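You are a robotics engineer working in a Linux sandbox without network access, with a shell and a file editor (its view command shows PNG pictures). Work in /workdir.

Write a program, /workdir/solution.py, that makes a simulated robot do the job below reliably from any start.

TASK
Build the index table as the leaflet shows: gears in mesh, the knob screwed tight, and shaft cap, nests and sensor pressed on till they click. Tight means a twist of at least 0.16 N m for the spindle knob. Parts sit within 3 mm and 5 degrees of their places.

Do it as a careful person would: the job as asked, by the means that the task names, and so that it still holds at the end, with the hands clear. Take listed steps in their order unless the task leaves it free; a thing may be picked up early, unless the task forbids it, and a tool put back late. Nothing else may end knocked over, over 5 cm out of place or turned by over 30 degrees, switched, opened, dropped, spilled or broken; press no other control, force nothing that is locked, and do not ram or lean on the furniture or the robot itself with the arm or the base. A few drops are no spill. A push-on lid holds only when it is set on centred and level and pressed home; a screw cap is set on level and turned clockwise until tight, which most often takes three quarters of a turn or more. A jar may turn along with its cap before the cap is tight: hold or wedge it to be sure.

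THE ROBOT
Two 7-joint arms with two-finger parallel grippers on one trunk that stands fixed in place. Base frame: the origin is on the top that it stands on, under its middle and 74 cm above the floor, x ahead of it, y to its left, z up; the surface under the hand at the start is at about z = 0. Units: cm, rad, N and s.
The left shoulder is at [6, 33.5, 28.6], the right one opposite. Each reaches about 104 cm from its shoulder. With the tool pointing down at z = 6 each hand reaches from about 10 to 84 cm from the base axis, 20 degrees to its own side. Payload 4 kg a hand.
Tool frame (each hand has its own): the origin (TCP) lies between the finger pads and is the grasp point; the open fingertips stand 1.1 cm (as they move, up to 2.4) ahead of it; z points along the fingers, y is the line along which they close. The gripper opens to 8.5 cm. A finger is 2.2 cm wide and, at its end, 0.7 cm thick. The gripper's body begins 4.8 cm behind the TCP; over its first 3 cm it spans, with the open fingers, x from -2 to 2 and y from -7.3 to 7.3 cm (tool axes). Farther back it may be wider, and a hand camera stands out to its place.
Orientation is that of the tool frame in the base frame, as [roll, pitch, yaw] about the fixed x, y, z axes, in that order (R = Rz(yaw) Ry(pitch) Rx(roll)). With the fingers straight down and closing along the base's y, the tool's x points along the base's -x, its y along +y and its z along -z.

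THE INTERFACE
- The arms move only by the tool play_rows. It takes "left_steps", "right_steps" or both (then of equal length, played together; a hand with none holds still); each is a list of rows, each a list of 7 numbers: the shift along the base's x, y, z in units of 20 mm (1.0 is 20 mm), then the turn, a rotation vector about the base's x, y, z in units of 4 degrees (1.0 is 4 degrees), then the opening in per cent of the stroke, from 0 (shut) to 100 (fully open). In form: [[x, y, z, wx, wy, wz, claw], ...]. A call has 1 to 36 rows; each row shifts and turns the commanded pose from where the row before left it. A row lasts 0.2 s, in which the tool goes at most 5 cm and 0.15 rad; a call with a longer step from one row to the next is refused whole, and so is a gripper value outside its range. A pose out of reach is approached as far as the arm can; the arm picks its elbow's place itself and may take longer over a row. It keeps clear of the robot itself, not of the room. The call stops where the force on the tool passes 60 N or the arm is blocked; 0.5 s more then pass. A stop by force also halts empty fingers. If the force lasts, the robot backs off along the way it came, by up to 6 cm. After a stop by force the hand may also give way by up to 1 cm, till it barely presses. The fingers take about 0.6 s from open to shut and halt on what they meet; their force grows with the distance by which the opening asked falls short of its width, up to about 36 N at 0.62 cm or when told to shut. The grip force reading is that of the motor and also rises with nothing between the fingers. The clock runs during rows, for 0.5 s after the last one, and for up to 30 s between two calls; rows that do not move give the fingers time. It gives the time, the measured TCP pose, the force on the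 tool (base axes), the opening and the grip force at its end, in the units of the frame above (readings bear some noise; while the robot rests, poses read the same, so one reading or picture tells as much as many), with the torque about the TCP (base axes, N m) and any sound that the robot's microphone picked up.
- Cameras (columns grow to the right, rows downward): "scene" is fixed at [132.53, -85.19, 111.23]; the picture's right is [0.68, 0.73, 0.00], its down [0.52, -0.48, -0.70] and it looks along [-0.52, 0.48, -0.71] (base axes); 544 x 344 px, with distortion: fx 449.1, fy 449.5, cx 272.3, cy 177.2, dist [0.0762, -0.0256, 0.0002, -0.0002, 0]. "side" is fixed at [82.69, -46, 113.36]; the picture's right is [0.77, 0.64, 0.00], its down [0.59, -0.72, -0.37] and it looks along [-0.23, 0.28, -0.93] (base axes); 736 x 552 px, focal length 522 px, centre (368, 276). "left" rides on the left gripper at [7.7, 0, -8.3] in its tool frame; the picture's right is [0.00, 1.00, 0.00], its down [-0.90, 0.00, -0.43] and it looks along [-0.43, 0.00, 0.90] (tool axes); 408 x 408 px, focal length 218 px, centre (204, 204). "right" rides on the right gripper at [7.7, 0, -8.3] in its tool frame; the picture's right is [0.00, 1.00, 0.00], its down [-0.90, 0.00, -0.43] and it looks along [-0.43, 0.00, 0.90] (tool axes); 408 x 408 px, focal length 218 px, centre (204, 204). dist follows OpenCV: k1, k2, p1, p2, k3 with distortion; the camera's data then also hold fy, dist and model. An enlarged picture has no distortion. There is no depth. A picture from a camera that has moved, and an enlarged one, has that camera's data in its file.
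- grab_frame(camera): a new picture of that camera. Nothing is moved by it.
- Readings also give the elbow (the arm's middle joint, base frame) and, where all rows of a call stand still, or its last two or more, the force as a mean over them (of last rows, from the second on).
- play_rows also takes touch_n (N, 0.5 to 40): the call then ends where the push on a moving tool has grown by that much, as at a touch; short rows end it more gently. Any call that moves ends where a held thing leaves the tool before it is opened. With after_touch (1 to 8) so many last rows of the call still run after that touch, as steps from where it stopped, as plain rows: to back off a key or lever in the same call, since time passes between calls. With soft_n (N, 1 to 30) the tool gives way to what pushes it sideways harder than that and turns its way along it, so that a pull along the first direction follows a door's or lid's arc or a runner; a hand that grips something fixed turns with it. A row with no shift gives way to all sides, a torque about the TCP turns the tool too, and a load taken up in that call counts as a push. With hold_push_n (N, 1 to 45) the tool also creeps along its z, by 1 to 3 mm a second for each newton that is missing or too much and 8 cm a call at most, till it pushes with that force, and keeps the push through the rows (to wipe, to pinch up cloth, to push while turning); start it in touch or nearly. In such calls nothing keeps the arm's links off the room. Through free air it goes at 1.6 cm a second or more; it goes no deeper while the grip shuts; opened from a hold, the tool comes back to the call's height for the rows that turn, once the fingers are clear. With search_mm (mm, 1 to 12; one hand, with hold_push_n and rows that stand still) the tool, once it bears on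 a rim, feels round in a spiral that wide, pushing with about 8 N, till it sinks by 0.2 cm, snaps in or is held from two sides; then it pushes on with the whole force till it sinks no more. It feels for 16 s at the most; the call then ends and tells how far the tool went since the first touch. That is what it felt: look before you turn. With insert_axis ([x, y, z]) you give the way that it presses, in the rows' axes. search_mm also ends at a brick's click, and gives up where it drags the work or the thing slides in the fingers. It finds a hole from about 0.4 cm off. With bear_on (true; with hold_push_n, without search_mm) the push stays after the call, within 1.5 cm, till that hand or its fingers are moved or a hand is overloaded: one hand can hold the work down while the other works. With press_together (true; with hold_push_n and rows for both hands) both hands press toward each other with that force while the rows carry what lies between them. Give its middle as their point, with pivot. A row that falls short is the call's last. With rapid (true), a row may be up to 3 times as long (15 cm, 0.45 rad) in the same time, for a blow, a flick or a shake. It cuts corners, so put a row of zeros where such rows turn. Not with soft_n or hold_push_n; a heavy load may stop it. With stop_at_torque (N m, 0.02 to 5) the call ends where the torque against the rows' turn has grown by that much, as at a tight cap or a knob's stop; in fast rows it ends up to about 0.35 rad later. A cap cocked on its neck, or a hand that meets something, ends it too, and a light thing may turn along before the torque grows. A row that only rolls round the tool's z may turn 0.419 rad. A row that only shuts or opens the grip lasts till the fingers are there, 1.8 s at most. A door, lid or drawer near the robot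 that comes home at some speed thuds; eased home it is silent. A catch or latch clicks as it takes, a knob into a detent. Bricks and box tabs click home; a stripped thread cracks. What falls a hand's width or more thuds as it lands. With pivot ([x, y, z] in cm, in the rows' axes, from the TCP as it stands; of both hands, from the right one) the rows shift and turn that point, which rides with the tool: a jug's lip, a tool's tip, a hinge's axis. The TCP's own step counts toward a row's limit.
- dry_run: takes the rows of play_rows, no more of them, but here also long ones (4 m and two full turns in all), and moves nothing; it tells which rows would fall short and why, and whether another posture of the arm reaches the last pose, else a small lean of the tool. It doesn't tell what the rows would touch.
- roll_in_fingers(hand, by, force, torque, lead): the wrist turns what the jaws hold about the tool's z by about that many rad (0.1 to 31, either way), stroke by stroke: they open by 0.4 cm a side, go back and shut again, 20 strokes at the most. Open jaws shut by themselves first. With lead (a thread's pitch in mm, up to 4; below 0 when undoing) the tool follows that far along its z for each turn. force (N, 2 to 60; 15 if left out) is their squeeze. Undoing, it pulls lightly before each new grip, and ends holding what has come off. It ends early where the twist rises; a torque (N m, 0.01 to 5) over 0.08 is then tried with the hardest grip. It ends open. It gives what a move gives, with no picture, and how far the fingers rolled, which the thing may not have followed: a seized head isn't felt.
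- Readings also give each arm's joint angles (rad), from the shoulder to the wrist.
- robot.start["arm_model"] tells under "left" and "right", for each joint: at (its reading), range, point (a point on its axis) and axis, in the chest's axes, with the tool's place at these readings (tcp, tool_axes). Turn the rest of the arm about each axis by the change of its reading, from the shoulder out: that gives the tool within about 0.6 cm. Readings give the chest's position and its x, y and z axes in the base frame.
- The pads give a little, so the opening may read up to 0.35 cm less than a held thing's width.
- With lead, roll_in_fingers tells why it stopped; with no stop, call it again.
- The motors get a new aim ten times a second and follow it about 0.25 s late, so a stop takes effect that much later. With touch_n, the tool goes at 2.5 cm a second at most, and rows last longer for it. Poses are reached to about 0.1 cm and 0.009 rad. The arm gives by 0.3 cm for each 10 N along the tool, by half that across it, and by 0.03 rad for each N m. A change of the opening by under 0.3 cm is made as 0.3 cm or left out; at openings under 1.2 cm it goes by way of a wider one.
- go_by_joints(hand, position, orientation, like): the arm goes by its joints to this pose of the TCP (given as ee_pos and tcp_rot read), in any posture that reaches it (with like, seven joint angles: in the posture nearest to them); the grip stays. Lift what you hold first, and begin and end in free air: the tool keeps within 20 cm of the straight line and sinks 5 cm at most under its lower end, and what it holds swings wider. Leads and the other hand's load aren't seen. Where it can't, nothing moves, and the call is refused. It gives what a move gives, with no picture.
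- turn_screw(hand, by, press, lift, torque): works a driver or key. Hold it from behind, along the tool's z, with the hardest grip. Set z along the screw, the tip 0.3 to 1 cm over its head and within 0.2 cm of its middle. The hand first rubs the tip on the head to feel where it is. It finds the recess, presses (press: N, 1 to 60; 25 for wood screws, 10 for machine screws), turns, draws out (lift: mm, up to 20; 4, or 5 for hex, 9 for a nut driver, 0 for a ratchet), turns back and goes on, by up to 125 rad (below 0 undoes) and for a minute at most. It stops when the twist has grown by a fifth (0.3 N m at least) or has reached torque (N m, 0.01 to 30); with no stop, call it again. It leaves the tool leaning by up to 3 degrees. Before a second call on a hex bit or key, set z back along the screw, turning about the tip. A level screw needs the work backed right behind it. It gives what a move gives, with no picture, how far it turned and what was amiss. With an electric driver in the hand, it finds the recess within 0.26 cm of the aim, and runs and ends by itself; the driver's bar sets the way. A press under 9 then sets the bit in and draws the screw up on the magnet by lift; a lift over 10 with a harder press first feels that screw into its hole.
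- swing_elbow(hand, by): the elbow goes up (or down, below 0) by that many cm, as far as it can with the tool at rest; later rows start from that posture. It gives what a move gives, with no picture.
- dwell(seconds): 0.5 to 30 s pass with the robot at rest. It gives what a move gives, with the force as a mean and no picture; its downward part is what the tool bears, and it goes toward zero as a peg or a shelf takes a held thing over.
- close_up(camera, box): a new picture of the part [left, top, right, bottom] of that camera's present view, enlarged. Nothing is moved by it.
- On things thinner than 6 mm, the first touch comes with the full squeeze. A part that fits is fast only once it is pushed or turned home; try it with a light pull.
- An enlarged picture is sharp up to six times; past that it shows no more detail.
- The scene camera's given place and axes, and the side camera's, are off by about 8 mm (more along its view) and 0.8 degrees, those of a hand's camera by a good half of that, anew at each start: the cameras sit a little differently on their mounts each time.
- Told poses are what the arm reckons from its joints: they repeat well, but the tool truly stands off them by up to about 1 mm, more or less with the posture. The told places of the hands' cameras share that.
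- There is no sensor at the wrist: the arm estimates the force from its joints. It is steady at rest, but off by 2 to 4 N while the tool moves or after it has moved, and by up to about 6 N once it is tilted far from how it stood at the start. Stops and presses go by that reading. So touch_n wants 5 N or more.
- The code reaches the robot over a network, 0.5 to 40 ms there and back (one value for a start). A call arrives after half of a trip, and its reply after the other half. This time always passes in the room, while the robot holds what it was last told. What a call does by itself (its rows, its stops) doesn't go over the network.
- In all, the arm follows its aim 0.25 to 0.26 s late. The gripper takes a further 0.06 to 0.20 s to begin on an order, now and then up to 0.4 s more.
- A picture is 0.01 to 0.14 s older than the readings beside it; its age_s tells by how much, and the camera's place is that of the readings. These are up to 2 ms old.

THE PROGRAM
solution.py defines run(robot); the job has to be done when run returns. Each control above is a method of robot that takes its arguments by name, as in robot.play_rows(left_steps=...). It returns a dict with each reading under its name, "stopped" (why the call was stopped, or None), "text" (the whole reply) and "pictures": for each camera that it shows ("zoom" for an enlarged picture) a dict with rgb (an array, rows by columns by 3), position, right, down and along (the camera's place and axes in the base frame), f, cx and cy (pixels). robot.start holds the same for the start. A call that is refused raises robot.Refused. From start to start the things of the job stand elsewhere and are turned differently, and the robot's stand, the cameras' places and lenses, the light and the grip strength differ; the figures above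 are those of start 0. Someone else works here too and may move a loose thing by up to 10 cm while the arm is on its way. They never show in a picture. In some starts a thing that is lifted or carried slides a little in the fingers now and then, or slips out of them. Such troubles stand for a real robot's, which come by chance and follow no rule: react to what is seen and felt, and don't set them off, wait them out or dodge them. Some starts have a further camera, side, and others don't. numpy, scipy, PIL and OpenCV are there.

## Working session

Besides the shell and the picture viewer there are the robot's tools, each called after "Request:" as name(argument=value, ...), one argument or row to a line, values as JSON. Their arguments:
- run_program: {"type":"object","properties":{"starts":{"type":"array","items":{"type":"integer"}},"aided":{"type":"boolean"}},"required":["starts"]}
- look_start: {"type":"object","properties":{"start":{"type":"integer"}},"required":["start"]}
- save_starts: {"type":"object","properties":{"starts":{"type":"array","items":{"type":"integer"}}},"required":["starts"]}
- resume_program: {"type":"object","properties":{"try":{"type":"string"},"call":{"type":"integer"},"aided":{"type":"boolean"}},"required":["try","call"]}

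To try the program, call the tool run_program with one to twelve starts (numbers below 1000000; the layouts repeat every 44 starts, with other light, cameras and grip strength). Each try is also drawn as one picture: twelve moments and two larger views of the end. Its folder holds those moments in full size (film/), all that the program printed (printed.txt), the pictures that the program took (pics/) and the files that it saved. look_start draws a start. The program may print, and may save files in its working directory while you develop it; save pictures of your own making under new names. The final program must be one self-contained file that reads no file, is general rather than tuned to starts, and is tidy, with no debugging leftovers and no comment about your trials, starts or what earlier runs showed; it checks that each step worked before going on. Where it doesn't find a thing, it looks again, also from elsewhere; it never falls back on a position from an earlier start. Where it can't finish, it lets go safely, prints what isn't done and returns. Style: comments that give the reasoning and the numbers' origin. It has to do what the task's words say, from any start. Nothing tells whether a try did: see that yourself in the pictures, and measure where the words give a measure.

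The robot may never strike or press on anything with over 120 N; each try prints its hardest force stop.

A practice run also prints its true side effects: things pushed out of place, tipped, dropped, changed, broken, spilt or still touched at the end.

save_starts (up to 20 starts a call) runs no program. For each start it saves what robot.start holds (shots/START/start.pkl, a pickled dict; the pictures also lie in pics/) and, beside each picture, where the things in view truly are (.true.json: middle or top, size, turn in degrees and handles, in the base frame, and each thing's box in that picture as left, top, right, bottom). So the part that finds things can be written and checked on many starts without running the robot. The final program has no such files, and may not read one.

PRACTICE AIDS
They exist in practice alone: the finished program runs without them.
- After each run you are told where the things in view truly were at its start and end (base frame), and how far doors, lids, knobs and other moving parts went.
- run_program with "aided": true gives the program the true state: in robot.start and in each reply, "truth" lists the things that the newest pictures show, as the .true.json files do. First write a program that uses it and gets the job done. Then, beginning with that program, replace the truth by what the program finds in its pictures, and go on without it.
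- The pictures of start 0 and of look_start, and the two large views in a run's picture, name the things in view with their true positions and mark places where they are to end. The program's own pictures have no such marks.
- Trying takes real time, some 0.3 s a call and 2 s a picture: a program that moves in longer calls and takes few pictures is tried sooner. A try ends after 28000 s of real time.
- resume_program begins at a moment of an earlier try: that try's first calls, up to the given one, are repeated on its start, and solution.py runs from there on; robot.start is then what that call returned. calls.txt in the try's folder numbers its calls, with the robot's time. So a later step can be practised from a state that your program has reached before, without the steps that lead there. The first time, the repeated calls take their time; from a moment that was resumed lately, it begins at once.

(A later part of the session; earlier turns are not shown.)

```bash
cd /workdir && md5sum solution.py && wc -l solution.py src/* && ls
```

```text
29d59de86ecfb7361bc820965528a323  solution.py
  1983 solution.py
   399 src/10_head.py
   400 src/20_vision.py
   116 src/30_body.py
   361 src/40_arm.py
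   188 src/50_look.py
   519 src/60_job.py
  3966 total
dev
pics
runs
shots
solution.py
src
start0
```

```bash
cd /workdir && cat src/60_job*
```

```text
# ---------------------------------------------------------------- the job

OPEN_BY = 1.1                   # the gap beyond a part's width; hand and part are each known to 0.15
PAD = 1.1                       # half a finger's width
CARRY = SPINDLE_TOP + 4.5       # the height of a part's foot over the plate
BEARING_DROP = 2.0              # the palm would meet the spindle, so the bearing slides the last bit
SEATED = 0.3                    # a part that is caught on its post stands at least 0.7 too high
PUSH_FITS = (CAP, NEST, SENSOR)
LEANS = sorted(np.arange(-7, 6) * 0.16, key=abs)    # beyond these the camera or the wrist meets the bench
SQUARE = 0.02                   # this turn of the table and the disc's play each put a nest 0.1 off, of 0.3 allowed
TRIES = 16                      # a part that lies upside down and far off takes five


def gaps(kind):
    return [kind.width, kind.width + OPEN_BY]


def tipping(part, lean):
    """By how much this lean has to change to put a fallen part down upright, or else on its side;
    0 if the hand can't lean so far."""
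    for tilt in (0.0, ON_SIDE):
        change = (part.tilt - tilt) * (-1 if lean > 0 else 1)
        if part.tilt > 1.2 * tilt and min(LEANS) <= lean + change <= max(LEANS):
            return change
    return 0.0


def grasps(part, lean=0.0, count=0):
    """Tool poses that take a part by its sides, low down, for headings all round; a leaning pad
    takes it by its lowest corner. Unless their count is given, they put two of the small gear's teeth on each
    pad. On a fallen part the pads stay within its foot and its side, so that it can be set down on either."""
    kind, dip, level = part.kind, PAD * np.sin(lean), PAD * np.cos(lean)
    if part.flat:
        count = count or (SMALL_TEETH if kind is SMALL_GEAR else 48)
        axes = fingers_down(part.yaw + 2 * np.pi * np.arange(count) / count, lean)
        ahead = np.sign(lean) * min(abs(dip), kind.radius - 0.2 - level) if tipping(part, lean) else dip
        tips = part.spot + ahead * np.cross(axes[:, :, 1], UP) + (kind.floor + 0.25 + abs(dip)) * UP
    else:       # the fingers can close only along its one level diameter
        headings = part.yaw + np.pi * (lean > 0) + np.array([0] if tipping(part, lean) else [0, np.pi])
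        axes = fingers_down(headings, lean)
        ahead = PAD * axes[:, :, 2] @ part.frame.axes[:, 0]
        tips = part.frame(np.c_[ahead, 0 * ahead, kind.floor + 0.2 + np.abs(ahead)])
        tips[:, 2] = np.maximum(tips[:, 2], part.spot[2] + 0.2 + abs(dip))
    return tips - tip_ahead(kind.width) * axes[:, :, 2], axes


def best_stand(arm, part, lean=0.0, slant=0.0, short=0.0, count=48):
    """The best of these grasps and its worth. The hand comes from above, and slant from behind;
    it stops short of the part's middle by so much."""
    places, axes = grasps(part, lean, count)
    forward = np.cross(axes[:, :, 1], UP)
    places, rises = places - short * forward, HOVER * UP - slant * forward
    worth = arm.rate(places, axes, rises, gaps(part.kind), part)
    best = worth.argmax()
    return worth[best], Stand(Pose(places[best], axes[best]), rises[best])


class Job:
    def __init__(self, robot):
        self.link = Link(robot)
        self.arms = left, right = [Arm(self.link, side) for side in ("left", "right")]
        left.other, right.other = right, left
        self.random = np.random.default_rng(0)
        self.bench = self.active = None
        self.lost_at = None     # where a part last went missing
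        self.touched = False    # whether the machine may have changed since the last look at it

    def use(self, arm):
        """Only one arm works at a time; the other waits out of its way."""
        if arm is not self.active:
            arm.other.park()
            self.active = arm
        return arm

    def find_bench(self):
        """True fits score over 1.0 for the plate and 0.6 for the leaflet, of 2 at the most. For
        other views the hands rise and turn on the spot, which is safe wherever things stand."""
        pictures, views = self.link.now["pictures"], []
        for spare in (0.15, 0.15, 0.1, 0.0, -0.15):
            balls = np.vstack([TRUNK] + [arm.balls() for arm in self.arms])
            views += [View(picture, balls=balls + (0, 0, 0, 0.4 if name in ("left", "right") else 1.0))
                      for name, picture in pictures.items()]
            plate, plate_fit = find_plate(views)
            leaflet, leaflet_fit = find_leaflet(views, plate)
            if plate_fit > 1.0 + spare and leaflet_fit > 0.6 + spare:
                break
            for arm in self.arms:
                arm.line(arm.aim.moved(4 * UP))
                arm.swing(arm.joints - (0, 0, 0, 0, 0, 0, 0.7) * np.sign(arm.joints))
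            pictures = {name: self.link.call("grab_frame", camera=name)["pictures"][name] for name in pictures}
        else:
            raise Missing("the base plate and the leaflet can't be found")
        self.bench, self.lost_at = Bench(plate, leaflet), plate.at
        for arm in self.arms:
            arm.bench = self.bench
        for arm in self.arms:
            arm.choose_rest()

    def calibrate(self):
        """An arm that fails in this can still fetch parts for the other."""
        for arm in 2 * sorted(self.arms, key=lambda arm: norm(arm.pose.at - self.bench.plate.at)):
            try:
                if not arm.plate:
                    calibrate(self.use(arm))
                    self.bench.plate = Pose.flat(*arm.plate.at[:2], 0, arm.plate.yaw)
            except Trouble as trouble:
                report(trouble)
        if not any(arm.plate for arm in self.arms):
            raise Missing("neither hand camera makes out the base plate")

    def search(self, kinds):
        """Looks over the bench, place by place, till no part of these kinds is missing. A single
        one may have fallen, so the tops of the machine and of the other parts are searched as well."""
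        bench = self.bench
        tops = bench.tops(self.lost_at) if len(kinds) == 1 and not kinds[0].wide else []
        cells = bench.plate(grid(*(np.arange(low + 2, high, 3.0) for low, high in zip(BENCH_LOW, BENCH_HIGH)), [1.0]))
        cells = np.vstack([cells[bench.distance(cells) > 1]]
                          + [middle + ring(0.6 * radius, 1.0)[::6, 0] for middle, radius in tops])
        # Parts lie within reach of the work; one that was moved or has fallen is seldom over 15 from there.
        worth = np.exp(-(norm(cells - bench.plate.at) / 45) ** 2)
        worth += 10 * (len(kinds) == 1) * np.exp(-(norm((cells - self.lost_at)[:, :2]) / 15) ** 2)
        for _ in range(14):
            if not bench.missing(kinds):
                return
            view = take_stock(self.active)
            for middle, radius in tops:
                if bench.missing(kinds) and visible(view.pose, middle[None] + UP, TRUNK, view.solids)[0]:
                    search_top(self.active, middle, radius)
            if not bench.missing(kinds):
                return
            # A cell counts as seen if a part on it would show whole; a second look is still worth a little.
            around = [visible(view.pose, cells + step, view.balls, view.solids) for step in ring(2.0, 0)[::12, 0]]
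            worth[np.all(around, 0)] *= 0.03
            choices = [(*best_lookout(arm, cells, worth, self.random), arm) for arm in self.arms]
            _, pose, arm = max(choices, key=lambda choice: choice[0] * (1.5 if choice[2] is self.active else 1))
            try:
                if pose:
                    self.use(arm).travel(pose)
            except Trouble as trouble:
                report(trouble)

    def overlooks(self):
        """Brings a calibrated hand to one view of the machine after another."""
        arm = self.active if self.active.plate else self.active.other
        if arm is self.active and norm((arm.pose.at - arm.plate.at)[:2]) < 13:
            yield arm
        for stand in calibration_stands(arm):
            self.use(arm).travel(stand)
            yield arm

    def survey(self, seat=None):
        """Measures the table's turn. Gives the seat's part if it shows on its post from any side."""
        bench, measured, seen = self.bench, GEAR_SEAT not in self.bench.filled, None
        for arm in self.overlooks():
            if not measured:
                turn, fit = match_table(arm.zoom(arm.plate(7 * UP), 8.5), arm.plate, bench.filled)
                measured = fit > SURE
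                bench.turn = turn if measured else bench.turn
            if seat and not seen:
                guess = Part(seat.kind, arm.plate * seat.pose(bench.turn))
                part, fit = match_seated(arm.zoom(guess.middle + 0.5 * UP, seat.kind.reach + 1.5), guess)
                seen = part if fit > SURE else None
            if measured and (seen or not seat):
                break
        return seen

    # -------- choosing

    def seat_ratings(self, seat):
        """The least lean with which an arm gets to the seat, and for each such arm how well it can
        set the part on with each of the grasps. The knob is rolled about the fingers, so they can't lean."""
        kind = seat.kind
        for lean in LEANS[:1 if kind is KNOB else 5]:
            ratings = {}
            for arm in (arm for arm in self.arms if arm.plate):
                part = Part(kind, arm.plate * seat.pose(self.bench.turn).moved(BEARING_DROP * (kind is BEARING) * UP))
                worth = arm.rate(*grasps(part, lean), (CARRY - part.pose.at[2]) * UP, gaps(kind), part)
                if worth.max() > -np.inf:
                    ratings[arm] = worth
            if ratings:
                return lean, ratings
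        raise Cramped(f"no arm reaches the place of the {kind.name}")

    def direct_plan(self, kind, lean, ratings):
        """The best arm, upright part, grasp and turn of the part at its seat."""
        best = (-np.inf, None)
        for (arm, at_seat), part in product(ratings.items(), self.bench.loose_of(kind)):
            if part.tilt:
                continue
            places, axes = grasps(part, lean)
            taking = arm.rate(places, axes, HOVER * UP, gaps(kind), part)
            turns = 2 * np.pi * np.arange(len(axes)) / len(axes)
            fits = np.abs(wrap(turns[:, None] - turns, kind.period or turns[1])) < 0.01
            worth = np.where(fits, taking[:, None] + at_seat, -np.inf) + (arm is self.active)
            i, j = np.unravel_index(worth.argmax(), worth.shape)
            if worth[i, j] > best[0]:
                best = (worth[i, j], (arm, part, Stand(Pose(places[i], axes[i]), HOVER * UP), turns[j] - turns[i]))
        return best[1]

    def free_spot(self, arm, held, lean, takers):
        """A stand that puts a held part down with this lean: near the hand, with room for the fingers
        all round, and where one of the takers can take it straight from above, or tip it back."""
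        bench, kind = self.bench, held.kind
        spots = bench.plate(grid(*(np.arange(low, high, 3.0) for low, high in zip(BENCH_LOW, BENCH_HIGH)), [0.0]))
        room = np.minimum(bench.distance(spots), bench.inset(spots)) - max(kind.radius + 1.5, kind.reach + 1, 5)
        for pose in arm.failures:
            room[norm(spots - pose.at) < 12] = 0
        feet = np.array([np.zeros(2)] + [each.chain.shoulder[:2] for each in self.arms])
        away = norm(spots[:, None, :2] - feet)
        reach = away[:, [1 + self.arms.index(taker) for taker in takers]]
        usable = (room > 0) & (away.min(1) > 12 + kind.radius) & ((reach > 28) & (reach < 64)).any(1)
        cost = 0.03 * norm(spots - arm.pose.at) + 0.02 * norm(spots - bench.plate.at) - 0.4 * np.minimum(room, 4)
        axes = fingers_down(np.arange(12) * np.pi / 6, lean)
        under = np.array([Part(kind, Pose(0 * UP, each) * held.pose).spot for each in axes])
        for k in sorted(np.flatnonzero(usable), key=cost.__getitem__)[:150]:
            worth = arm.rate(spots[k] - under, axes, HOVER * UP, gaps(kind))
            stand = Stand(Pose((spots[k] - under)[worth.argmax()], axes[worth.argmax()]), HOVER * UP)
            part = Part(kind, stand.pose * held.pose).settled()
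            onward = product(self.arms, (0.8, -0.8)) if part.tilt else product(takers, [0.0])
            if worth.max() > 0 and any(best_stand(taker, part, lean, count=6)[0] > 0 for taker, lean in onward):
                return stand
        return None

    def moving_plan(self, kind, takers):
        """An arm, part, grasp and free spot that bring a part of this kind within the takers' reach,
        or else within the easy reach of the arm itself. A fallen part is tipped back if that can be
        done where it lies; if its top is against something, it is first taken as if by that end,
        with the pads standing out over its foot. Coming at a slant gets under the trunk's clamp;
        with the part at their edge, the pads get at one that is against a wall."""
        def plan(arm, part, grasp, lean, takers):
            spot = self.free_spot(arm, Part(kind, grasp.pose.inverse() * part.pose), lean, takers)
            return spot and (arm, part, grasp, spot)

        parts = self.bench.loose_of(kind)
        holds = [(part, part) for part in parts] + [(part, part.flipped()) for part in parts if np.sin(part.tilt) > 0.6]
        options, shorts = [], (0, 0.7, -0.7) if self.bench.squeeze else (0,)
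        for short, slant, lean, arm, (part, as_if) in product(shorts, (0, 7, -7), LEANS, self.arms, holds):
            if short and not part.flat:
                continue
            worth, grasp = best_stand(arm, as_if, lean, slant, short)
            tip = tipping(part, lean) if as_if is part and not short else 0.0
            good = worth > 1.5 and (tip or not part.tilt) and plan(arm, part, grasp, lean + tip, takers)
            if good:
                return good
            if worth > -np.inf:
                options.append((worth - 0.7 * abs(lean) - abs(short) + 4 * bool(tip), arm, part, grasp, lean + tip))
        options.sort(key=lambda option: -option[0])
        for (_, arm, part, grasp, lean), own in product(options[:6], (False, True)):
            good = plan(arm, part, grasp, lean, [arm] if own else takers)
            if good:
                return good
        raise Cramped(f"no arm can take the {kind.name}")

    # -------- handling

    def take(self, arm, part, grasp):
        """Looks at the part once more from above it, since it may have been moved, and picks it up."""
        kind, held, self.lost_at = part.kind, grasp.pose.inverse() * part.pose, part.spot
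        self.use(arm).set_gap(kind.width + OPEN_BY)
        arm.approach(grasp)
        take_stock(arm)
        seen = match_again(arm.zoom(part.middle, kind.radius + kind.height / 2 + 1), part)
        if not seen or part not in self.bench.loose:
            self.bench.forget(part)
            arm.fail(f"the {kind.name} isn't where it was")
        # The hand follows only such a turn about the part's own axis as makes a difference to its seat.
        spun = (part.pose.inverse() * seen.pose).yaw
        pose = seen.pose * Pose.flat(0, 0, 0, (wrap(spun, kind.period) if kind.period and not seen.tilt else 0) - spun)
        changed = Rotation.from_matrix(part.pose.axes.T @ pose.axes).magnitude() > 0.12
        part.pose, grasp.pose = pose, pose * held.inverse()
        if changed or arm.rate(grasp.pose.at, grasp.pose.axes, grasp.rise, gaps(kind), part)[0] == -np.inf:
            raise Trouble(f"the {kind.name} has to be taken another way")
        if arm.line(grasp.pose, 0.5, touch_n=10):
            arm.fail(f"the hand was stopped at the {kind.name}")
        self.bench.forget(part)
        arm.set_gap(0)
        arm.held = Part(kind, arm.pose.inverse() * part.pose)
        arm.held.pose.at[1] = 0         # the fingers centre it
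        if not arm.holds():
            arm.fail(f"the fingers didn't get the {kind.name}")
        arm.back_out()

    def let_go(self, arm):
        kind, arm.held = arm.held.kind, None
        arm.set_gap(kind.width + OPEN_BY)
        arm.back_out()

    def put_down(self, arm, spot):
        """It may have slid by 1 in the fingers, so the bench is felt for."""
        arm.approach(spot)
        if not arm.line(spot.backed(0.25), 0.5, touch_n=10):
            arm.line(spot.backed(-0.03), 0.25, touch_n=6)
        part = Part(arm.held.kind, arm.pose * arm.held.pose)
        if not arm.holds() or part.spot[2] > 1.5:
            arm.fail(f"the {part.kind.name} didn't get down to the bench")
        self.bench.loose.append(part.settled())
        self.let_go(arm)

    def check_hold(self, arm):
        """Measures how the part sits in the fingers: it may have slid or tipped on the way."""
        kind = arm.held.kind
        view = arm.zoom(arm.pose(arm.held.middle), kind.radius + kind.height / 2 + 0.7)
        pose, fit = match_held(view, arm.pose, arm.held)
        if fit < SURE - 0.1:        # the hand's shadow lies on it
            arm.fail(f"the {kind.name} can't be made out in the fingers")
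        tipped, arm.held.pose = np.arccos(min(pose.axes[:, 2] @ arm.held.pose.axes[:, 2], 1)), pose
        # The knob is rolled about the tool's own axis, so it has to be on that; sideways the pads see to it.
        if tipped > 0.12 or kind is KNOB and np.abs(pose(np.outer((0, kind.height), UP))[:, 0]).max() > 0.2:
            raise Trouble(f"the {kind.name} sits askew in the fingers")

    def find_peg(self, arm, place):
        """A nest's place as its peg stands now: the table turns under a light push."""
        guesses = [arm.plate * Pose.flat(0, 0, 0, turn) * arm.plate.inverse() * place for turn in span(0.2, 0.01)]
        view = arm.zoom(place.at, 2.5)
        pose = view.refine(peg_wire, view.search(peg_wire, guesses, 0.16, 0.04), (0.1, 0.1, *[FIXED] * 4))
        if view.support(peg_wire, pose) < SURE - 0.1:
            arm.fail("the nest's peg can't be made out")
        return pose.at

    def press_home(self, arm):
        """Push fits take up to 24 N, and their click tells that they are home. Then the push is eased off."""
        for force in (16, 26, 36, 2):
            if force == 2 or not self.link.snaps:
                arm.play([arm.aim] * 8, hold_push_n=force, insert_axis=[0, 0, -1])
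        return self.link.snaps > 0

    def screw_tight(self, arm):
        """0.25 N m leaves a margin over the 0.16 asked for, as the robot only estimates the twist.
        The thread has a lead of 1.25 mm and takes six turns; a call lasts for two of them. A knob
        that binds within three turns, or never does, sits askew and is screwed off again."""
        def roll(by, **options):
            lead = 1.25 * np.sign(by)
            reply = self.link.call("roll_in_fingers", hand=arm.side, by=by, force=30, lead=lead, **options)
            arm.aim = arm.pose
            return abs(reply["fingers rolled"]), reply["stopped"] or ""

        rolled, stopped = 0.0, ""
        while rolled < 70 and not stopped:
            more, stopped = roll(20, torque=0.25)
            rolled += max(more, 1)
        if rolled > 19 and "torque asked for" in stopped:
            return True
        for _ in range(6):
            roll(-20)
            if arm.holds():
                return False
        raise Trouble("the knob doesn't come off again")

    def set_on(self, arm, seat, turn):
        """Lowers the held part on to its post, turned so much from its seat, and brings it home."""
        kind, lowest = seat.kind, BEARING_DROP * (seat.kind is BEARING)
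        place = arm.plate * seat.pose(self.bench.turn) * Pose.flat(0, 0, 0, turn)
        post = seat.post_top - seat.home.at[2]

        def tool(height):
            return goal.moved(height * UP) * arm.held.pose.inverse()

        def height():
            return (place.inverse() * arm.pose * arm.held.pose).at[2]

        # If teeth meet teeth, or the square its socket's rim, it is tried a little to either side.
        for twist in np.array([0, 1, -1]) * {SMALL_GEAR: SMALL_GEAR.period / 4, DISC: 0.04}.get(kind, 0):
            goal = place * Pose.flat(0, 0, 0, twist)
            arm.back_out()
            arm.approach(Stand(tool(lowest), (CARRY - seat.home.at[2] - lowest) * UP))
            self.link.snaps = 0
            if kind is NEST:
                goal.at = self.find_peg(arm, place)
            if arm.line(tool(post + 2), 0.5, touch_n=12):
                arm.fail(f"the {kind.name} was stopped above its place")
            self.check_hold(arm)
            if arm.rate(tool(lowest + 0.1).at, tool(0).axes, 0 * UP, gaps(kind), Part(kind, goal))[0] == -np.inf:
                raise Trouble(f"the {kind.name} can't be set on as it is held")
            arm.line(tool(post + 0.5), 0.7)
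            arm.line(tool(lowest or -0.3), 0.25, touch_n=7)
            # The knob's thread takes 0.8 above its seat; higher up it stands on the spindle's tip.
            if arm.holds() and not self.link.snaps and height() > lowest + (1.0 if kind is KNOB else SEATED):
                arm.play([arm.aim] * 3, hold_push_n=10, search_mm=3, insert_axis=[0, 0, -1])
            if not arm.holds():
                raise Trouble(f"the {kind.name} slipped out")
            if kind in PUSH_FITS:
                home = self.press_home(arm)
            elif kind is KNOB:
                home = height() < 1.1 and self.screw_tight(arm)
            else:
                home = height() < lowest + SEATED
            if home:
                self.bench.filled.append(seat)
                return self.let_go(arm)
        arm.fail(f"the {kind.name} doesn't go home")

    # -------- the steps

    def confirm(self, seat):
        """Whether the part is seen to be in its place. One that slipped on to its post may be; but
        a click or a tight thread has to have been felt, or else the part is taken up again."""
        bench, kind = self.bench, seat.kind
        felt = seat in bench.filled
        part = self.survey(seat if felt or bench.missing([kind]) else None)
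        home = part and part.pose.at[2] < seat.home.at[2] + 1.5 * SEATED and (felt or kind not in (*PUSH_FITS, KNOB))
        bench.filled = [other for other in bench.filled if other is not seat] + [seat] * bool(home)
        if part and not home:
            bench.loose.append(part)
        self.touched = False
        return bool(home)

    def fit(self, seat):
        """One attempt at a step, which may only get its part nearer. Gives whether the step is done."""
        kind = self.bench.wanted = seat.kind
        if self.touched and self.confirm(seat):
            return True
        self.search([kind])
        if not self.bench.loose_of(kind):
            self.touched = True
            raise Missing(f"the {kind.name} can't be found")
        lean, ratings = self.seat_ratings(seat)
        plan = self.direct_plan(kind, lean, ratings)
        if not plan:
            arm, part, grasp, spot = self.moving_plan(kind, list(ratings))
            self.take(arm, part, grasp)
            self.put_down(arm, spot)
            return False
        arm, part, grasp, turn = plan
        self.take(arm, part, grasp)
        self.touched, self.lost_at = True, self.bench.plate.at
        self.set_on(arm, seat, turn)
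        return self.confirm(seat)

    def straighten(self):
        """The table turns freely, and pressing the nests on turns it a little. With a nest as its
        handle it is set square to the plate as in the leaflet, by 0.3 at a time. Gives whether it was."""
        bench, best = self.bench, (-np.inf,)
        self.survey()
        off = np.clip(wrap(bench.turn, np.pi / 2), -0.3, 0.3)
        if abs(off) < SQUARE:
            return True
        for arm, seat in product((arm for arm in self.arms if arm.plate), NEST_SEATS):
            nest = Part(NEST, arm.plate * seat.pose(bench.turn))
            back = arm.plate * Pose.flat(0, 0, 0, -off) * arm.plate.inverse()
            places, axes = grasps(nest, count=24)
            worth = (arm.rate(places, axes, HOVER * UP, gaps(NEST), nest) + (arm is self.active)
                     + arm.rate(back(places), back.axes @ axes, HOVER * UP, gaps(NEST), nest))
            if worth.max() > best[0]:
                best = (worth.max(), arm, Pose(places[worth.argmax()], axes[worth.argmax()]), back)
        if len(best) == 1:
            raise Cramped("no hand gets at a nest to turn the table")
        _, arm, grasp, back = best
        self.use(arm).set_gap(NEST.width + OPEN_BY)
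        arm.approach(Stand(grasp, HOVER * UP))
        if arm.line(grasp, 0.5, touch_n=10):
            arm.fail("the hand was stopped at the nest")
        goal = back * arm.pose
        arm.set_gap(0)
        # The arm lags by up to 0.2 in so short a move; a second one makes that up.
        if not arm.line(back * grasp, 0.2, touch_n=20):
            arm.line(arm.aim.moved((goal.at - arm.pose.at) * (1, 1, 0)))
        arm.set_gap(NEST.width + OPEN_BY)
        arm.back_out()
        return False

    def recover(self):
        """Backs the hand out of what it was doing, and leaves what it holds on the bench."""
        arm = self.active
        if arm.held:
            self.link.call("dwell", seconds=0.5)        # fingers that have lost their part need time to shut
        if arm.held and not arm.holds():
            kind, arm.held, self.lost_at = arm.held.kind, None, arm.pose.at
            arm.set_gap(kind.width + OPEN_BY)
        arm.back_out()
        if arm.held:
            # The lean with which it stands upright, or else lies level.
            x, _, z = arm.held.pose.axes[:, 2]
            leans = [lean for lean in wrap(np.arctan2(-x, -z) + ON_SIDE * np.array([0, 1, -1, 2])) if -1.2 < lean < 0.9]
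            spot = self.free_spot(arm, arm.held, leans[0], [arm]) or self.free_spot(arm, arm.held, leans[0], self.arms)
            if not spot:
                raise Cramped(f"there is no free spot for the {arm.held.kind.name}")
            self.put_down(arm, spot)

    def leave(self):
        self.active.park()
        return True

    def persist(self, attempt):
        """Makes attempts till one says that it is done; gives whether one did."""
        searches = self.bench.squeeze = 0
        for _ in range(TRIES):
            try:
                self.recover()
                if attempt():
                    return True
            except Trouble as trouble:
                report(trouble)
                searches += isinstance(trouble, Missing)
                self.bench.squeeze = min(self.bench.squeeze + 0.3 * isinstance(trouble, Cramped), 0.9)
            if searches == 2:
                break
        return False

    def build(self):
        """Gives what isn't done. Each step rests on those before it, so none is skipped."""
        seats, undone = list(SEATS), []
        try:
            self.find_bench()
            self.calibrate()
            self.search(KINDS)
            while seats and self.persist(partial(self.fit, seats[0])):
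                seats.pop(0)
        except Trouble as trouble:
            report(trouble)
        if not seats and not self.persist(self.straighten):
            undone.append("setting the table square")
        if self.active and not self.persist(self.leave):
            undone.append("getting the hands clear")
        return [f"fitting the {seat.kind.name}" for seat in seats] + undone


def run(robot):
    undone = Job(robot).build()
    print("Not done: " + ", ".join(undone) + "." if undone else "The index table is built.")
```

```bash
cd /workdir && cp -r src /tmp/src_v9 && cp solution.py /tmp/solution_v9.py && cat src/10_head.py
```

```text
"""Builds the index table in the leaflet's order: bearing, large gear, small gear, shaft cap,
index disc, collar, spindle knob, four nests, position sensor.

The bolted base plate and the leaflet are found in the first pictures. Each hand camera is then
calibrated on the plate, because its told place is some 5 mm off and the parts fit with 0.4 mm
of play. Parts are found and measured by fitting their known edges to enlarged pictures. A part
is set on with the fingers straight down; one that no arm can take so, or that has fallen over,
is first moved with the fingers leaning. A step counts as done once its part is seen in place
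and, where there is one, its click was heard or its twist reached; else it is tried anew from
wherever the part now lies. Lengths are in cm, angles in rad, forces in N.
"""
import re
from dataclasses import dataclass, field
from functools import lru_cache, partial
from itertools import product

import cv2
import numpy as np
from scipy.optimize import least_squares
from scipy.sparse.csgraph import dijkstra
from scipy.spatial.transform import Rotation

UP = np.array([0.0, 0.0, 1.0])


class Trouble(Exception):
    """A step did not work out."""


class Refusal(Trouble):
    """The robot would not make a move."""


class Missing(Trouble):
    """A part is nowhere to be seen."""


class Cramped(Trouble):
    """No hand gets to a place with the room that it is to keep."""


def report(trouble):
    print(f"Note: {trouble}.")


# ---------------------------------------------------------------- geometry

def spin(axis, angle):
    """Rotation matrices about a unit axis, for one angle or an array of them."""
    x, y, z = axis
    cross = np.array([[0.0, -z, y], [z, 0.0, -x], [-y, x, 0.0]])
    angle = np.asarray(angle, float)[..., None, None]
    return np.eye(3) + np.sin(angle) * cross + (1 - np.cos(angle)) * (cross @ cross)


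def wrap(angle, period=2 * np.pi):
    return (angle + period / 2) % period - period / 2


def norm(vectors):
    return np.linalg.norm(vectors, axis=-1)


def grid(*axes):
    return np.stack(np.meshgrid(*axes, indexing="ij"), -1).reshape(-1, len(axes))


def span(half, step):
    return np.arange(-round(half / step), round(half / step) + 1) * step


@dataclass
class Pose:
    at: np.ndarray
    axes: np.ndarray = field(default_factory=lambda: np.eye(3))

    @staticmethod
    def flat(x, y, z=0.0, yaw=0.0):
        return Pose(np.array([x, y, z], float), spin(UP, yaw))

    def __call__(self, points):
        return np.asarray(points, float) @ self.axes.T + self.at

    def __mul__(self, other):
        return Pose(self(other.at), self.axes @ other.axes)

    def inverse(self):
        return Pose(-self.at @ self.axes, self.axes.T)

    def moved(self, shift, turn=(0, 0, 0)):
        """Shifted, and turned about its own origin, both in the outer frame's axes."""
        return Pose(self.at + shift, Rotation.from_rotvec(turn).as_matrix() @ self.axes)

    def spun(self, angles):
        return [self * Pose.flat(0, 0, 0, angle) for angle in angles]

    @property
    def yaw(self):
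        return np.arctan2(-self.axes[0, 1], self.axes[1, 1])

    @property
    def tilt(self):
        return np.arccos(np.clip(self.axes[2, 2], -1, 1))


def fingers_down(heading, lean=0.0):
    """Tool axes with the hand camera looking toward the heading. A lean above 0 swings the
    fingertips that way and the camera down; the fingers always close along a level line."""
    return spin(UP, heading) @ spin((0, 1, 0), -np.asarray(lean)) @ np.diag([-1.0, 1.0, -1.0])


def box(low, high):
    """A convex solid as rows of (outward normal, offset)."""
    return np.c_[np.vstack([np.eye(3), -np.eye(3)]), np.r_[high, -np.array(low, float)]]


def placed_solid(solid, pose):
    normals = solid[:, :3] @ pose.axes.T
    return np.c_[normals, solid[:, 3] + normals @ pose.at]


# ---------------------------------------------------------------- what the things look like
# A wire is a set of samples on a thing's sharp edges: for each its point, its tangent and the
# direction from which it can be seen. All sizes were measured in calibrated close-ups.

def ring(radius, z, centre=(0, 0), outward=0.0, upward=1.0):
    angle = np.linspace(0, 2 * np.pi, int(np.clip(24 * radius, 16, 72)), endpoint=False)
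    out = np.c_[np.cos(angle), np.sin(angle), 0 * angle]
    return np.stack([radius * out + [*centre, z], np.cross(UP, out), outward * out + upward * UP], 1)


def line(start, end, count, facing=UP):
    start, along = np.array(start, float), np.subtract(end, start)
    points = start + along * ((np.arange(count) + 1) / (count + 1))[:, None]
    return np.stack(np.broadcast_arrays(points, along / norm(along), np.array(facing, float)), 1)


def outline(corners, z, count):
    return np.vstack([line((*a, z), (*b, z), count) for a, b in zip(corners, np.roll(corners, -1, 0))])


def square(half, z):
    return outline(half * np.array([(1, 1), (-1, 1), (-1, -1), (1, -1)]), z, 8)


def flanks(radius, low, high, eye):
    """The outline of a cylinder round the z axis as seen from the eye."""
    middle, half = np.arctan2(eye[1], eye[0]), np.arccos(min(radius / norm(eye[:2]), 1))
    feet = [spin(UP, middle + side * half)[:, 0] * radius for side in (1, -1)]
    return np.vstack([line(foot + low * UP, foot + high * UP, 10, eye * (1, 1, 0)) for foot in feet])


def placed_wire(wire, pose):
    moved = wire @ pose.axes.T
    moved[:, 0] += pose.at
    return moved


def tooth(flank, z, samples, facing=UP):
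    """Both flanks of a tooth on the x axis; flank lists (radius, half width) from the root to the tip."""
    return np.vstack([line((r0, side * w0, z), (r1, side * w1, z), samples, facing)
                      for side in (1, -1) for (r0, w0), (r1, w1) in zip(flank, flank[1:])])


def repeated(count, *wires, first=0.0):
    """So many copies of the wires round the z axis."""
    return np.vstack([wire @ spin(UP, first + 2 * np.pi * k / count).T for k in range(count) for wire in wires])


LARGE_TEETH, SMALL_TEETH = 44, 14
PEGS = np.array([(5.3, 0.0), (0.0, 5.3), (-5.3, 0.0), (0.0, -5.3)])
SHAFT = (7.3, 0.0)      # in the plate's frame: origin under the spindle, x toward the short shaft
STUD = (-7.5, -6.0)
PLATE_TOP, SPINDLE_TOP, SHAFT_TOP, STUD_TOP = 3.0, 11.6, 6.05, 4.52
PLATE_CORNERS = np.array([(-9.25, -7.73), (12.23, -7.73), (12.23, 7.73), (-9.25, 7.73)])
BENCH_LOW, BENCH_HIGH = np.array([-61.5, -33.5]), np.array([68.5, 46.5])
PLATE_MARKS = np.vstack([
    *(ring(0.34, 3.04, screw) for screw in [(-8.3, 6.8), (11.3, 6.8), (11.3, -6.8)]),
    ring(1.18, 3.76, SHAFT, -1, 0), ring(1.18, PLATE_TOP, SHAFT, 1, 0),
    ring(0.3, SHAFT_TOP, SHAFT), ring(0.5, STUD_TOP, STUD), ring(0.3, SPINDLE_TOP)])
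PLATE_WIRE = np.vstack([outline(PLATE_CORNERS, PLATE_TOP, 20), PLATE_MARKS])
SPINDLE_WIRE = np.vstack([ring(0.3, SPINDLE_TOP), ring(0.595, 10.39, outward=1, upward=0.2)])
PLATE_SOLIDS = [box((-9.5, -8, -1), (12.5, 8, PLATE_TOP)), box((-11.7, -3.3, -1), (14.7, 3.3, 0.6)),
                box((5.4, 7, -1), (9.2, 14, 3.6))]      # body, feet, motor
PLATE_POSTS = [(0, 0, 0.6, SPINDLE_TOP), (*SHAFT, 0.4, SHAFT_TOP), (*SHAFT, 1.2, 3.8),
               (*STUD, 0.6, STUD_TOP), (*STUD, 1.2, 3.5)]       # x, y, radius, top
WALLS = [np.array([[1, 0, 0, BENCH_LOW[0] - 2]]), np.array([[0, -1, 0, -BENCH_HIGH[1] - 2]])]

# The leaflet is a board 42 wide that leans back by 19.3 over a height of 26.5.
LEAFLET_CORNERS = np.array([(-21, -9.65, 0), (21, -9.65, 0), (21, 9.0, 26.5), (-21, 9.0, 26.5)])
LEAFLET_FRONT = np.array([0, -26.5, 18.65]) / np.hypot(26.5, 18.65)
LEAFLET_SOLID = np.vstack([box((-21, -9.65, -1), (21, 9.65, 26.5)),
                           [*LEAFLET_FRONT, LEAFLET_FRONT @ LEAFLET_CORNERS[0]]])
LEAFLET_WIRE = np.vstack([line(a, b, 30, LEAFLET_FRONT)
                          for a, b in zip(LEAFLET_CORNERS, np.roll(LEAFLET_CORNERS, -1, 0))])

# Colours as the (lowest, highest) log ratios red : green and blue : green, counted from the
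# bench top's own; that takes out each camera's brightness and colour cast.
COLOURS = {"grey": ((0.14, -0.06), (0.40, 0.32)), "yellow": ((0.15, -2.5), (0.65, -0.13)),
           "red": ((0.55, -0.6), (3.0, 0.4)), "blue": ((-2.5, 0.36), (0.08, 1.3)),
           "teal": ((-2.5, 0.03), (-0.08, 0.30)), "bench": ((-0.1, -0.1), (0.1, 0.08)),
           "room": ((-0.9, -2.5), (0.12, -0.25))}


SURE = 0.6      # the share of a wire on edges from which a fit is believed
ON_SIDE, UPSIDE_DOWN = np.pi / 2, np.pi
# The ways a small part may lie, as (heading, tilt): on either end, or at any tilt, as it may lean on something.
WAYS = [(0.0, 0.0), (0.0, UPSIDE_DOWN), *product(np.arange(6) * np.pi / 3, ON_SIDE + span(1.4, 0.2))]


@dataclass(frozen=True, eq=False)
class Kind:
    name: str
    colour: str
    wire: np.ndarray
    body: tuple             # stacked cylinders as (radius, top), from the foot up
    width: float            # where the fingers take it
    floor: float            # the fingertips stay above this height
    period: float = 0.0     # turn after which it looks the same; 0 for a round part
    count: int = 1
    hidden: tuple = ()      # the further edges that show once it has fallen over
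    bright: float = 0.0     # up to this height its side mirrors the bench, and has no outline

    @property
    def radius(self):
        return self.body[0][0]

    @property
    def height(self):
        return self.body[-1][1]

    @property
    def wide(self):
        """A wide part doesn't fall over, but it may come to lean."""
        return self.radius > 3

    @property
    def reach(self):
        return np.hypot(self.radius, self.height / 2)

    def all_round(self, eye):
        """Its wire from any side."""
        sides = [] if self.wide else [flanks(self.width / 2, self.bright + 0.2, self.height - 0.2, eye)]
        return np.vstack([self.wire, *self.hidden, *sides])

    def lift(self, tilt):
        """The height of its middle over its lowest point."""
        return self.radius * abs(np.sin(tilt)) + self.height / 2 * abs(np.cos(tilt))

    def resting(self, spot, yaw=0.0, tilt=0.0, roll=0.0):
        """The part with its middle over a spot of what it rests on, its top tilted toward the yaw,
        and rolled about its own axis."""
        axes = spin(UP, yaw) @ spin((0, 1, 0), tilt) @ spin(UP, roll)
        return Part(self, Pose(spot + self.lift(tilt) * UP - self.height / 2 * axes[:, 2], axes))


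def peg_wire(eye):
    """A peg of the disc, in the frame of the nest that goes on it."""
    return np.vstack([ring(0.3, 0.73), flanks(0.39, 0.1, 0.6, eye)])


def underside(*radii):
    return np.vstack([ring(radius, 0.0, upward=-1) for radius in radii])


def hoop(radius, z):
    """An edge round a part's side."""
    return ring(radius, z, outward=1, upward=0)


BEARING = Kind("bearing", "grey", np.vstack([ring(r, 1.0) for r in (1.8, 1.44, 0.945, 0.72)]),
               ((1.8, 1.0),), 3.6, 0.0, hidden=(underside(1.8, 1.44, 0.945, 0.72), hoop(1.8, 0.0), hoop(1.8, 1.0)))
LARGE_GEAR = Kind("large gear", "grey", np.vstack([
    repeated(LARGE_TEETH, tooth([(5.2, 0.25), (5.5, 0.17), (5.75, 0.08)], 0.9, 1), first=np.pi / LARGE_TEETH),
    ring(1.7, 3.1, outward=0.6), square(1.0, 5.1), ring(0.65, 5.1)]),
    ((5.75, 0.9), (1.7, 3.1), (1.42, 5.1)), 3.4, 1.1, np.pi / 2)
SMALL_FLANK = [(1.45, 0.176), (1.75, 0.17), (2.01, 0.065)]
SMALL_GEAR = Kind("small gear", "yellow", np.vstack([
    repeated(SMALL_TEETH, tooth(SMALL_FLANK, 1.4, 2)), ring(0.44, 1.4)]),
    ((2.0, 1.4),), 4.0, 0.0, 2 * np.pi / SMALL_TEETH, hidden=(underside(0.44), repeated(
        SMALL_TEETH, tooth(SMALL_FLANK, 0.0, 2, -UP), *(tooth(SMALL_FLANK[1:], z, 2, (1, 0, 0)) for z in (0.0, 1.4)),
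        *(line((2.01, y, 0.0), (2.01, y, 1.4), 2, (1, 0, 0)) for y in (0.065, -0.065)))))
CAP = Kind("shaft cap", "blue", np.vstack([
    ring(0.75, 1.4), ring(0.9, 1.25, outward=1), ring(0.9, 0.0, outward=1, upward=-0.1)]),
    ((0.9, 1.4),), 1.8, 0.0, hidden=(underside(0.9, 0.515), hoop(0.9, 1.25)))
PEG_TOPS = np.vstack([ring(0.3, 1.53, peg) for peg in PEGS])
DISC = Kind("index disc", "red", np.vstack([ring(7.5, 0.78), ring(2.06, 2.3), square(1.046, 2.3), PEG_TOPS]),
    ((7.5, 0.8), (2.06, 2.3)), 4.1, 0.8, np.pi / 2)
COLLAR = Kind("collar", "yellow", np.vstack([ring(1.6, 1.05), ring(0.72, 1.05), ring(0.64, 0.97, outward=-1)]),
              ((1.6, 1.05),), 3.2, 0.0, hidden=(underside(1.6, 0.72), hoop(1.6, 0.0), hoop(1.6, 1.05)))
# The knob's foot is fluted. A ring fits that only roughly, so it counts half, and the bore twice.
KNOB = Kind("spindle knob", "grey", np.vstack([ring(1.4, 1.9), ring(1.59, 1.7, outward=1)]), ((1.6, 1.9),), 3.2, 0.0,
            hidden=(underside(1.6)[::2], hoop(1.6, 0.0)[::2], hoop(1.6, 1.7), underside(0.51, 0.51)))
NEST = Kind("nest", "grey", np.vstack([ring(2.0, 1.8), ring(1.68, 1.8), ring(0.43, 0.72, outward=-1)]),
            ((2.0, 1.8),), 4.0, 0.25, count=4, hidden=(underside(2.0, 0.515), hoop(2.0, 0.0), hoop(2.0, 1.8)))
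SENSOR = Kind("position sensor", "teal", np.vstack([
    ring(0.75, 4.6), ring(0.9, 4.45, outward=1), ring(0.9, 3.35, outward=1, upward=-0.1),
    ring(1.0, 1.0, outward=1, upward=0), ring(1.0, 0.0, outward=1, upward=-0.1)]),
    ((1.0, 4.6),), 1.8, 2.0, hidden=(underside(1.0, 0.71), hoop(0.9, 4.45)), bright=3.2)
# What of the wide parts looks the same at any turn; blurred, the teeth make a ring.
RIMS = {LARGE_GEAR: np.vstack([ring(5.4, 0.9), ring(1.7, 3.1, outward=0.6), ring(0.65, 5.1)]),
        DISC: np.vstack([ring(7.5, 0.78), ring(2.06, 2.3)])}
KINDS = [BEARING, LARGE_GEAR, SMALL_GEAR, CAP, DISC, COLLAR, KNOB, NEST, SENSOR]


@dataclass(eq=False)
class Part:
    kind: Kind
    pose: Pose

    @property
    def middle(self):
        return self.pose(self.kind.height / 2 * UP)

    @property
    def flat(self):
        """Whether it lies on one of its ends, with its rim off level by less than 0.2."""
        return np.sin(self.pose.tilt) * max(self.kind.radius, 2) < 0.2

    @property
    def yaw(self):
        return self.pose.yaw if self.flat else np.arctan2(self.pose.axes[1, 2], self.pose.axes[0, 2])

    @property
    def tilt(self):
        return UPSIDE_DOWN * round(self.pose.tilt / UPSIDE_DOWN) if self.flat else self.pose.tilt

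    @property
    def roll(self):
        return 0.0 if self.flat else np.arctan2(self.pose.axes[2, 1], -self.pose.axes[2, 0])

    @property
    def frame(self):
        """Its pose without the roll: y is level."""
        return self.pose * Pose.flat(0, 0, 0, -self.roll)

    @property
    def spot(self):
        """The point under its middle of what it rests on."""
        return self.middle - self.kind.lift(self.tilt) * UP

    @property
    def wire(self):
        return self.kind.all_round if self.tilt else self.kind.wire

    def flipped(self):
        """Turned end for end."""
        return self.kind.resting(self.spot, self.yaw + np.pi, UPSIDE_DOWN - self.tilt)

    def settled(self):
        """As it comes to rest when it is let go on the bench."""
        return self.kind.resting(self.spot * (1, 1, 0), self.yaw, ON_SIDE * round(self.tilt / ON_SIDE), self.roll)

    def face(self):
        """Points on its upper side that have the colour of its kind."""
        radius, top = self.kind.body[0]
        if np.sin(self.tilt) < 0.6:
            return self.pose(ring(0.65 * radius, top * (self.tilt < ON_SIDE))[:, 0])
        return self.frame(line((-0.8 * radius, 0, 0.75 * top), (-0.8 * radius, 0, 0.95 * top), 8)[:, 0])

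    def posts(self):
        """Upright cylinders (x, y, radius, top) that enclose it."""
        if self.tilt:
            return [(*self.middle[:2], self.kind.reach, 2 * self.middle[2] - self.spot[2])]
        return [(*self.pose.at[:2], radius, self.pose.at[2] + top) for radius, top in self.kind.body]

    def balls(self):
        """Balls (x, y, z, radius) that enclose it; a slim part gets a row of them, a wide one rings."""
        if not self.kind.wide:
            count = max(round(0.7 * self.kind.height / self.kind.radius), 1)
            heights = (np.arange(count) + 0.5) * self.kind.height / count
            return np.c_[self.pose(np.outer(heights, UP)), np.full(count, np.hypot(self.kind.radius, heights[0]))]
        rims = np.vstack([ring(self.kind.radius - 1, 0.5)[::4, 0], ring(self.kind.radius - 3.2, 0.5)[::8, 0]])
        return np.vstack([np.c_[self.pose(rims), np.full(len(rims), 1.4)], [*self.middle, 3.0]])


@dataclass(eq=False)
class Seat:
    """Where a part belongs, in the plate's frame, and the top of the post that it goes on."""
    kind: Kind
    home: Pose      # with the table square to the plate
    post_top: float

    def pose(self, turn):
        """With the table turned."""
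        if self.kind is SMALL_GEAR:
            return self.home * Pose.flat(0, 0, 0, -turn * LARGE_TEETH / SMALL_TEETH)
        return Pose.flat(0, 0, 0, turn * (self.kind in (LARGE_GEAR, DISC, NEST))) * self.home


# The leaflet's steps; each height is that of the shoulder or the part that it rests on.
GEAR_SEAT = Seat(LARGE_GEAR, Pose.flat(0, 0, 4.0), SPINDLE_TOP)
DISC_SEAT = Seat(DISC, Pose.flat(0, 0, 7.1), SPINDLE_TOP)
NEST_SEATS = [Seat(NEST, Pose.flat(*peg, 7.9), 8.65) for peg in PEGS]
SEATS = [Seat(BEARING, Pose.flat(0, 0, PLATE_TOP), SPINDLE_TOP), GEAR_SEAT,
         Seat(SMALL_GEAR, Pose.flat(*SHAFT, 3.8), SHAFT_TOP), Seat(CAP, Pose.flat(*SHAFT, 5.3), SHAFT_TOP), DISC_SEAT,
         Seat(COLLAR, Pose.flat(0, 0, 9.4), SPINDLE_TOP), Seat(KNOB, Pose.flat(0, 0, 10.45), SPINDLE_TOP),
         *NEST_SEATS, Seat(SENSOR, Pose.flat(*STUD, 3.5), STUD_TOP)]
```

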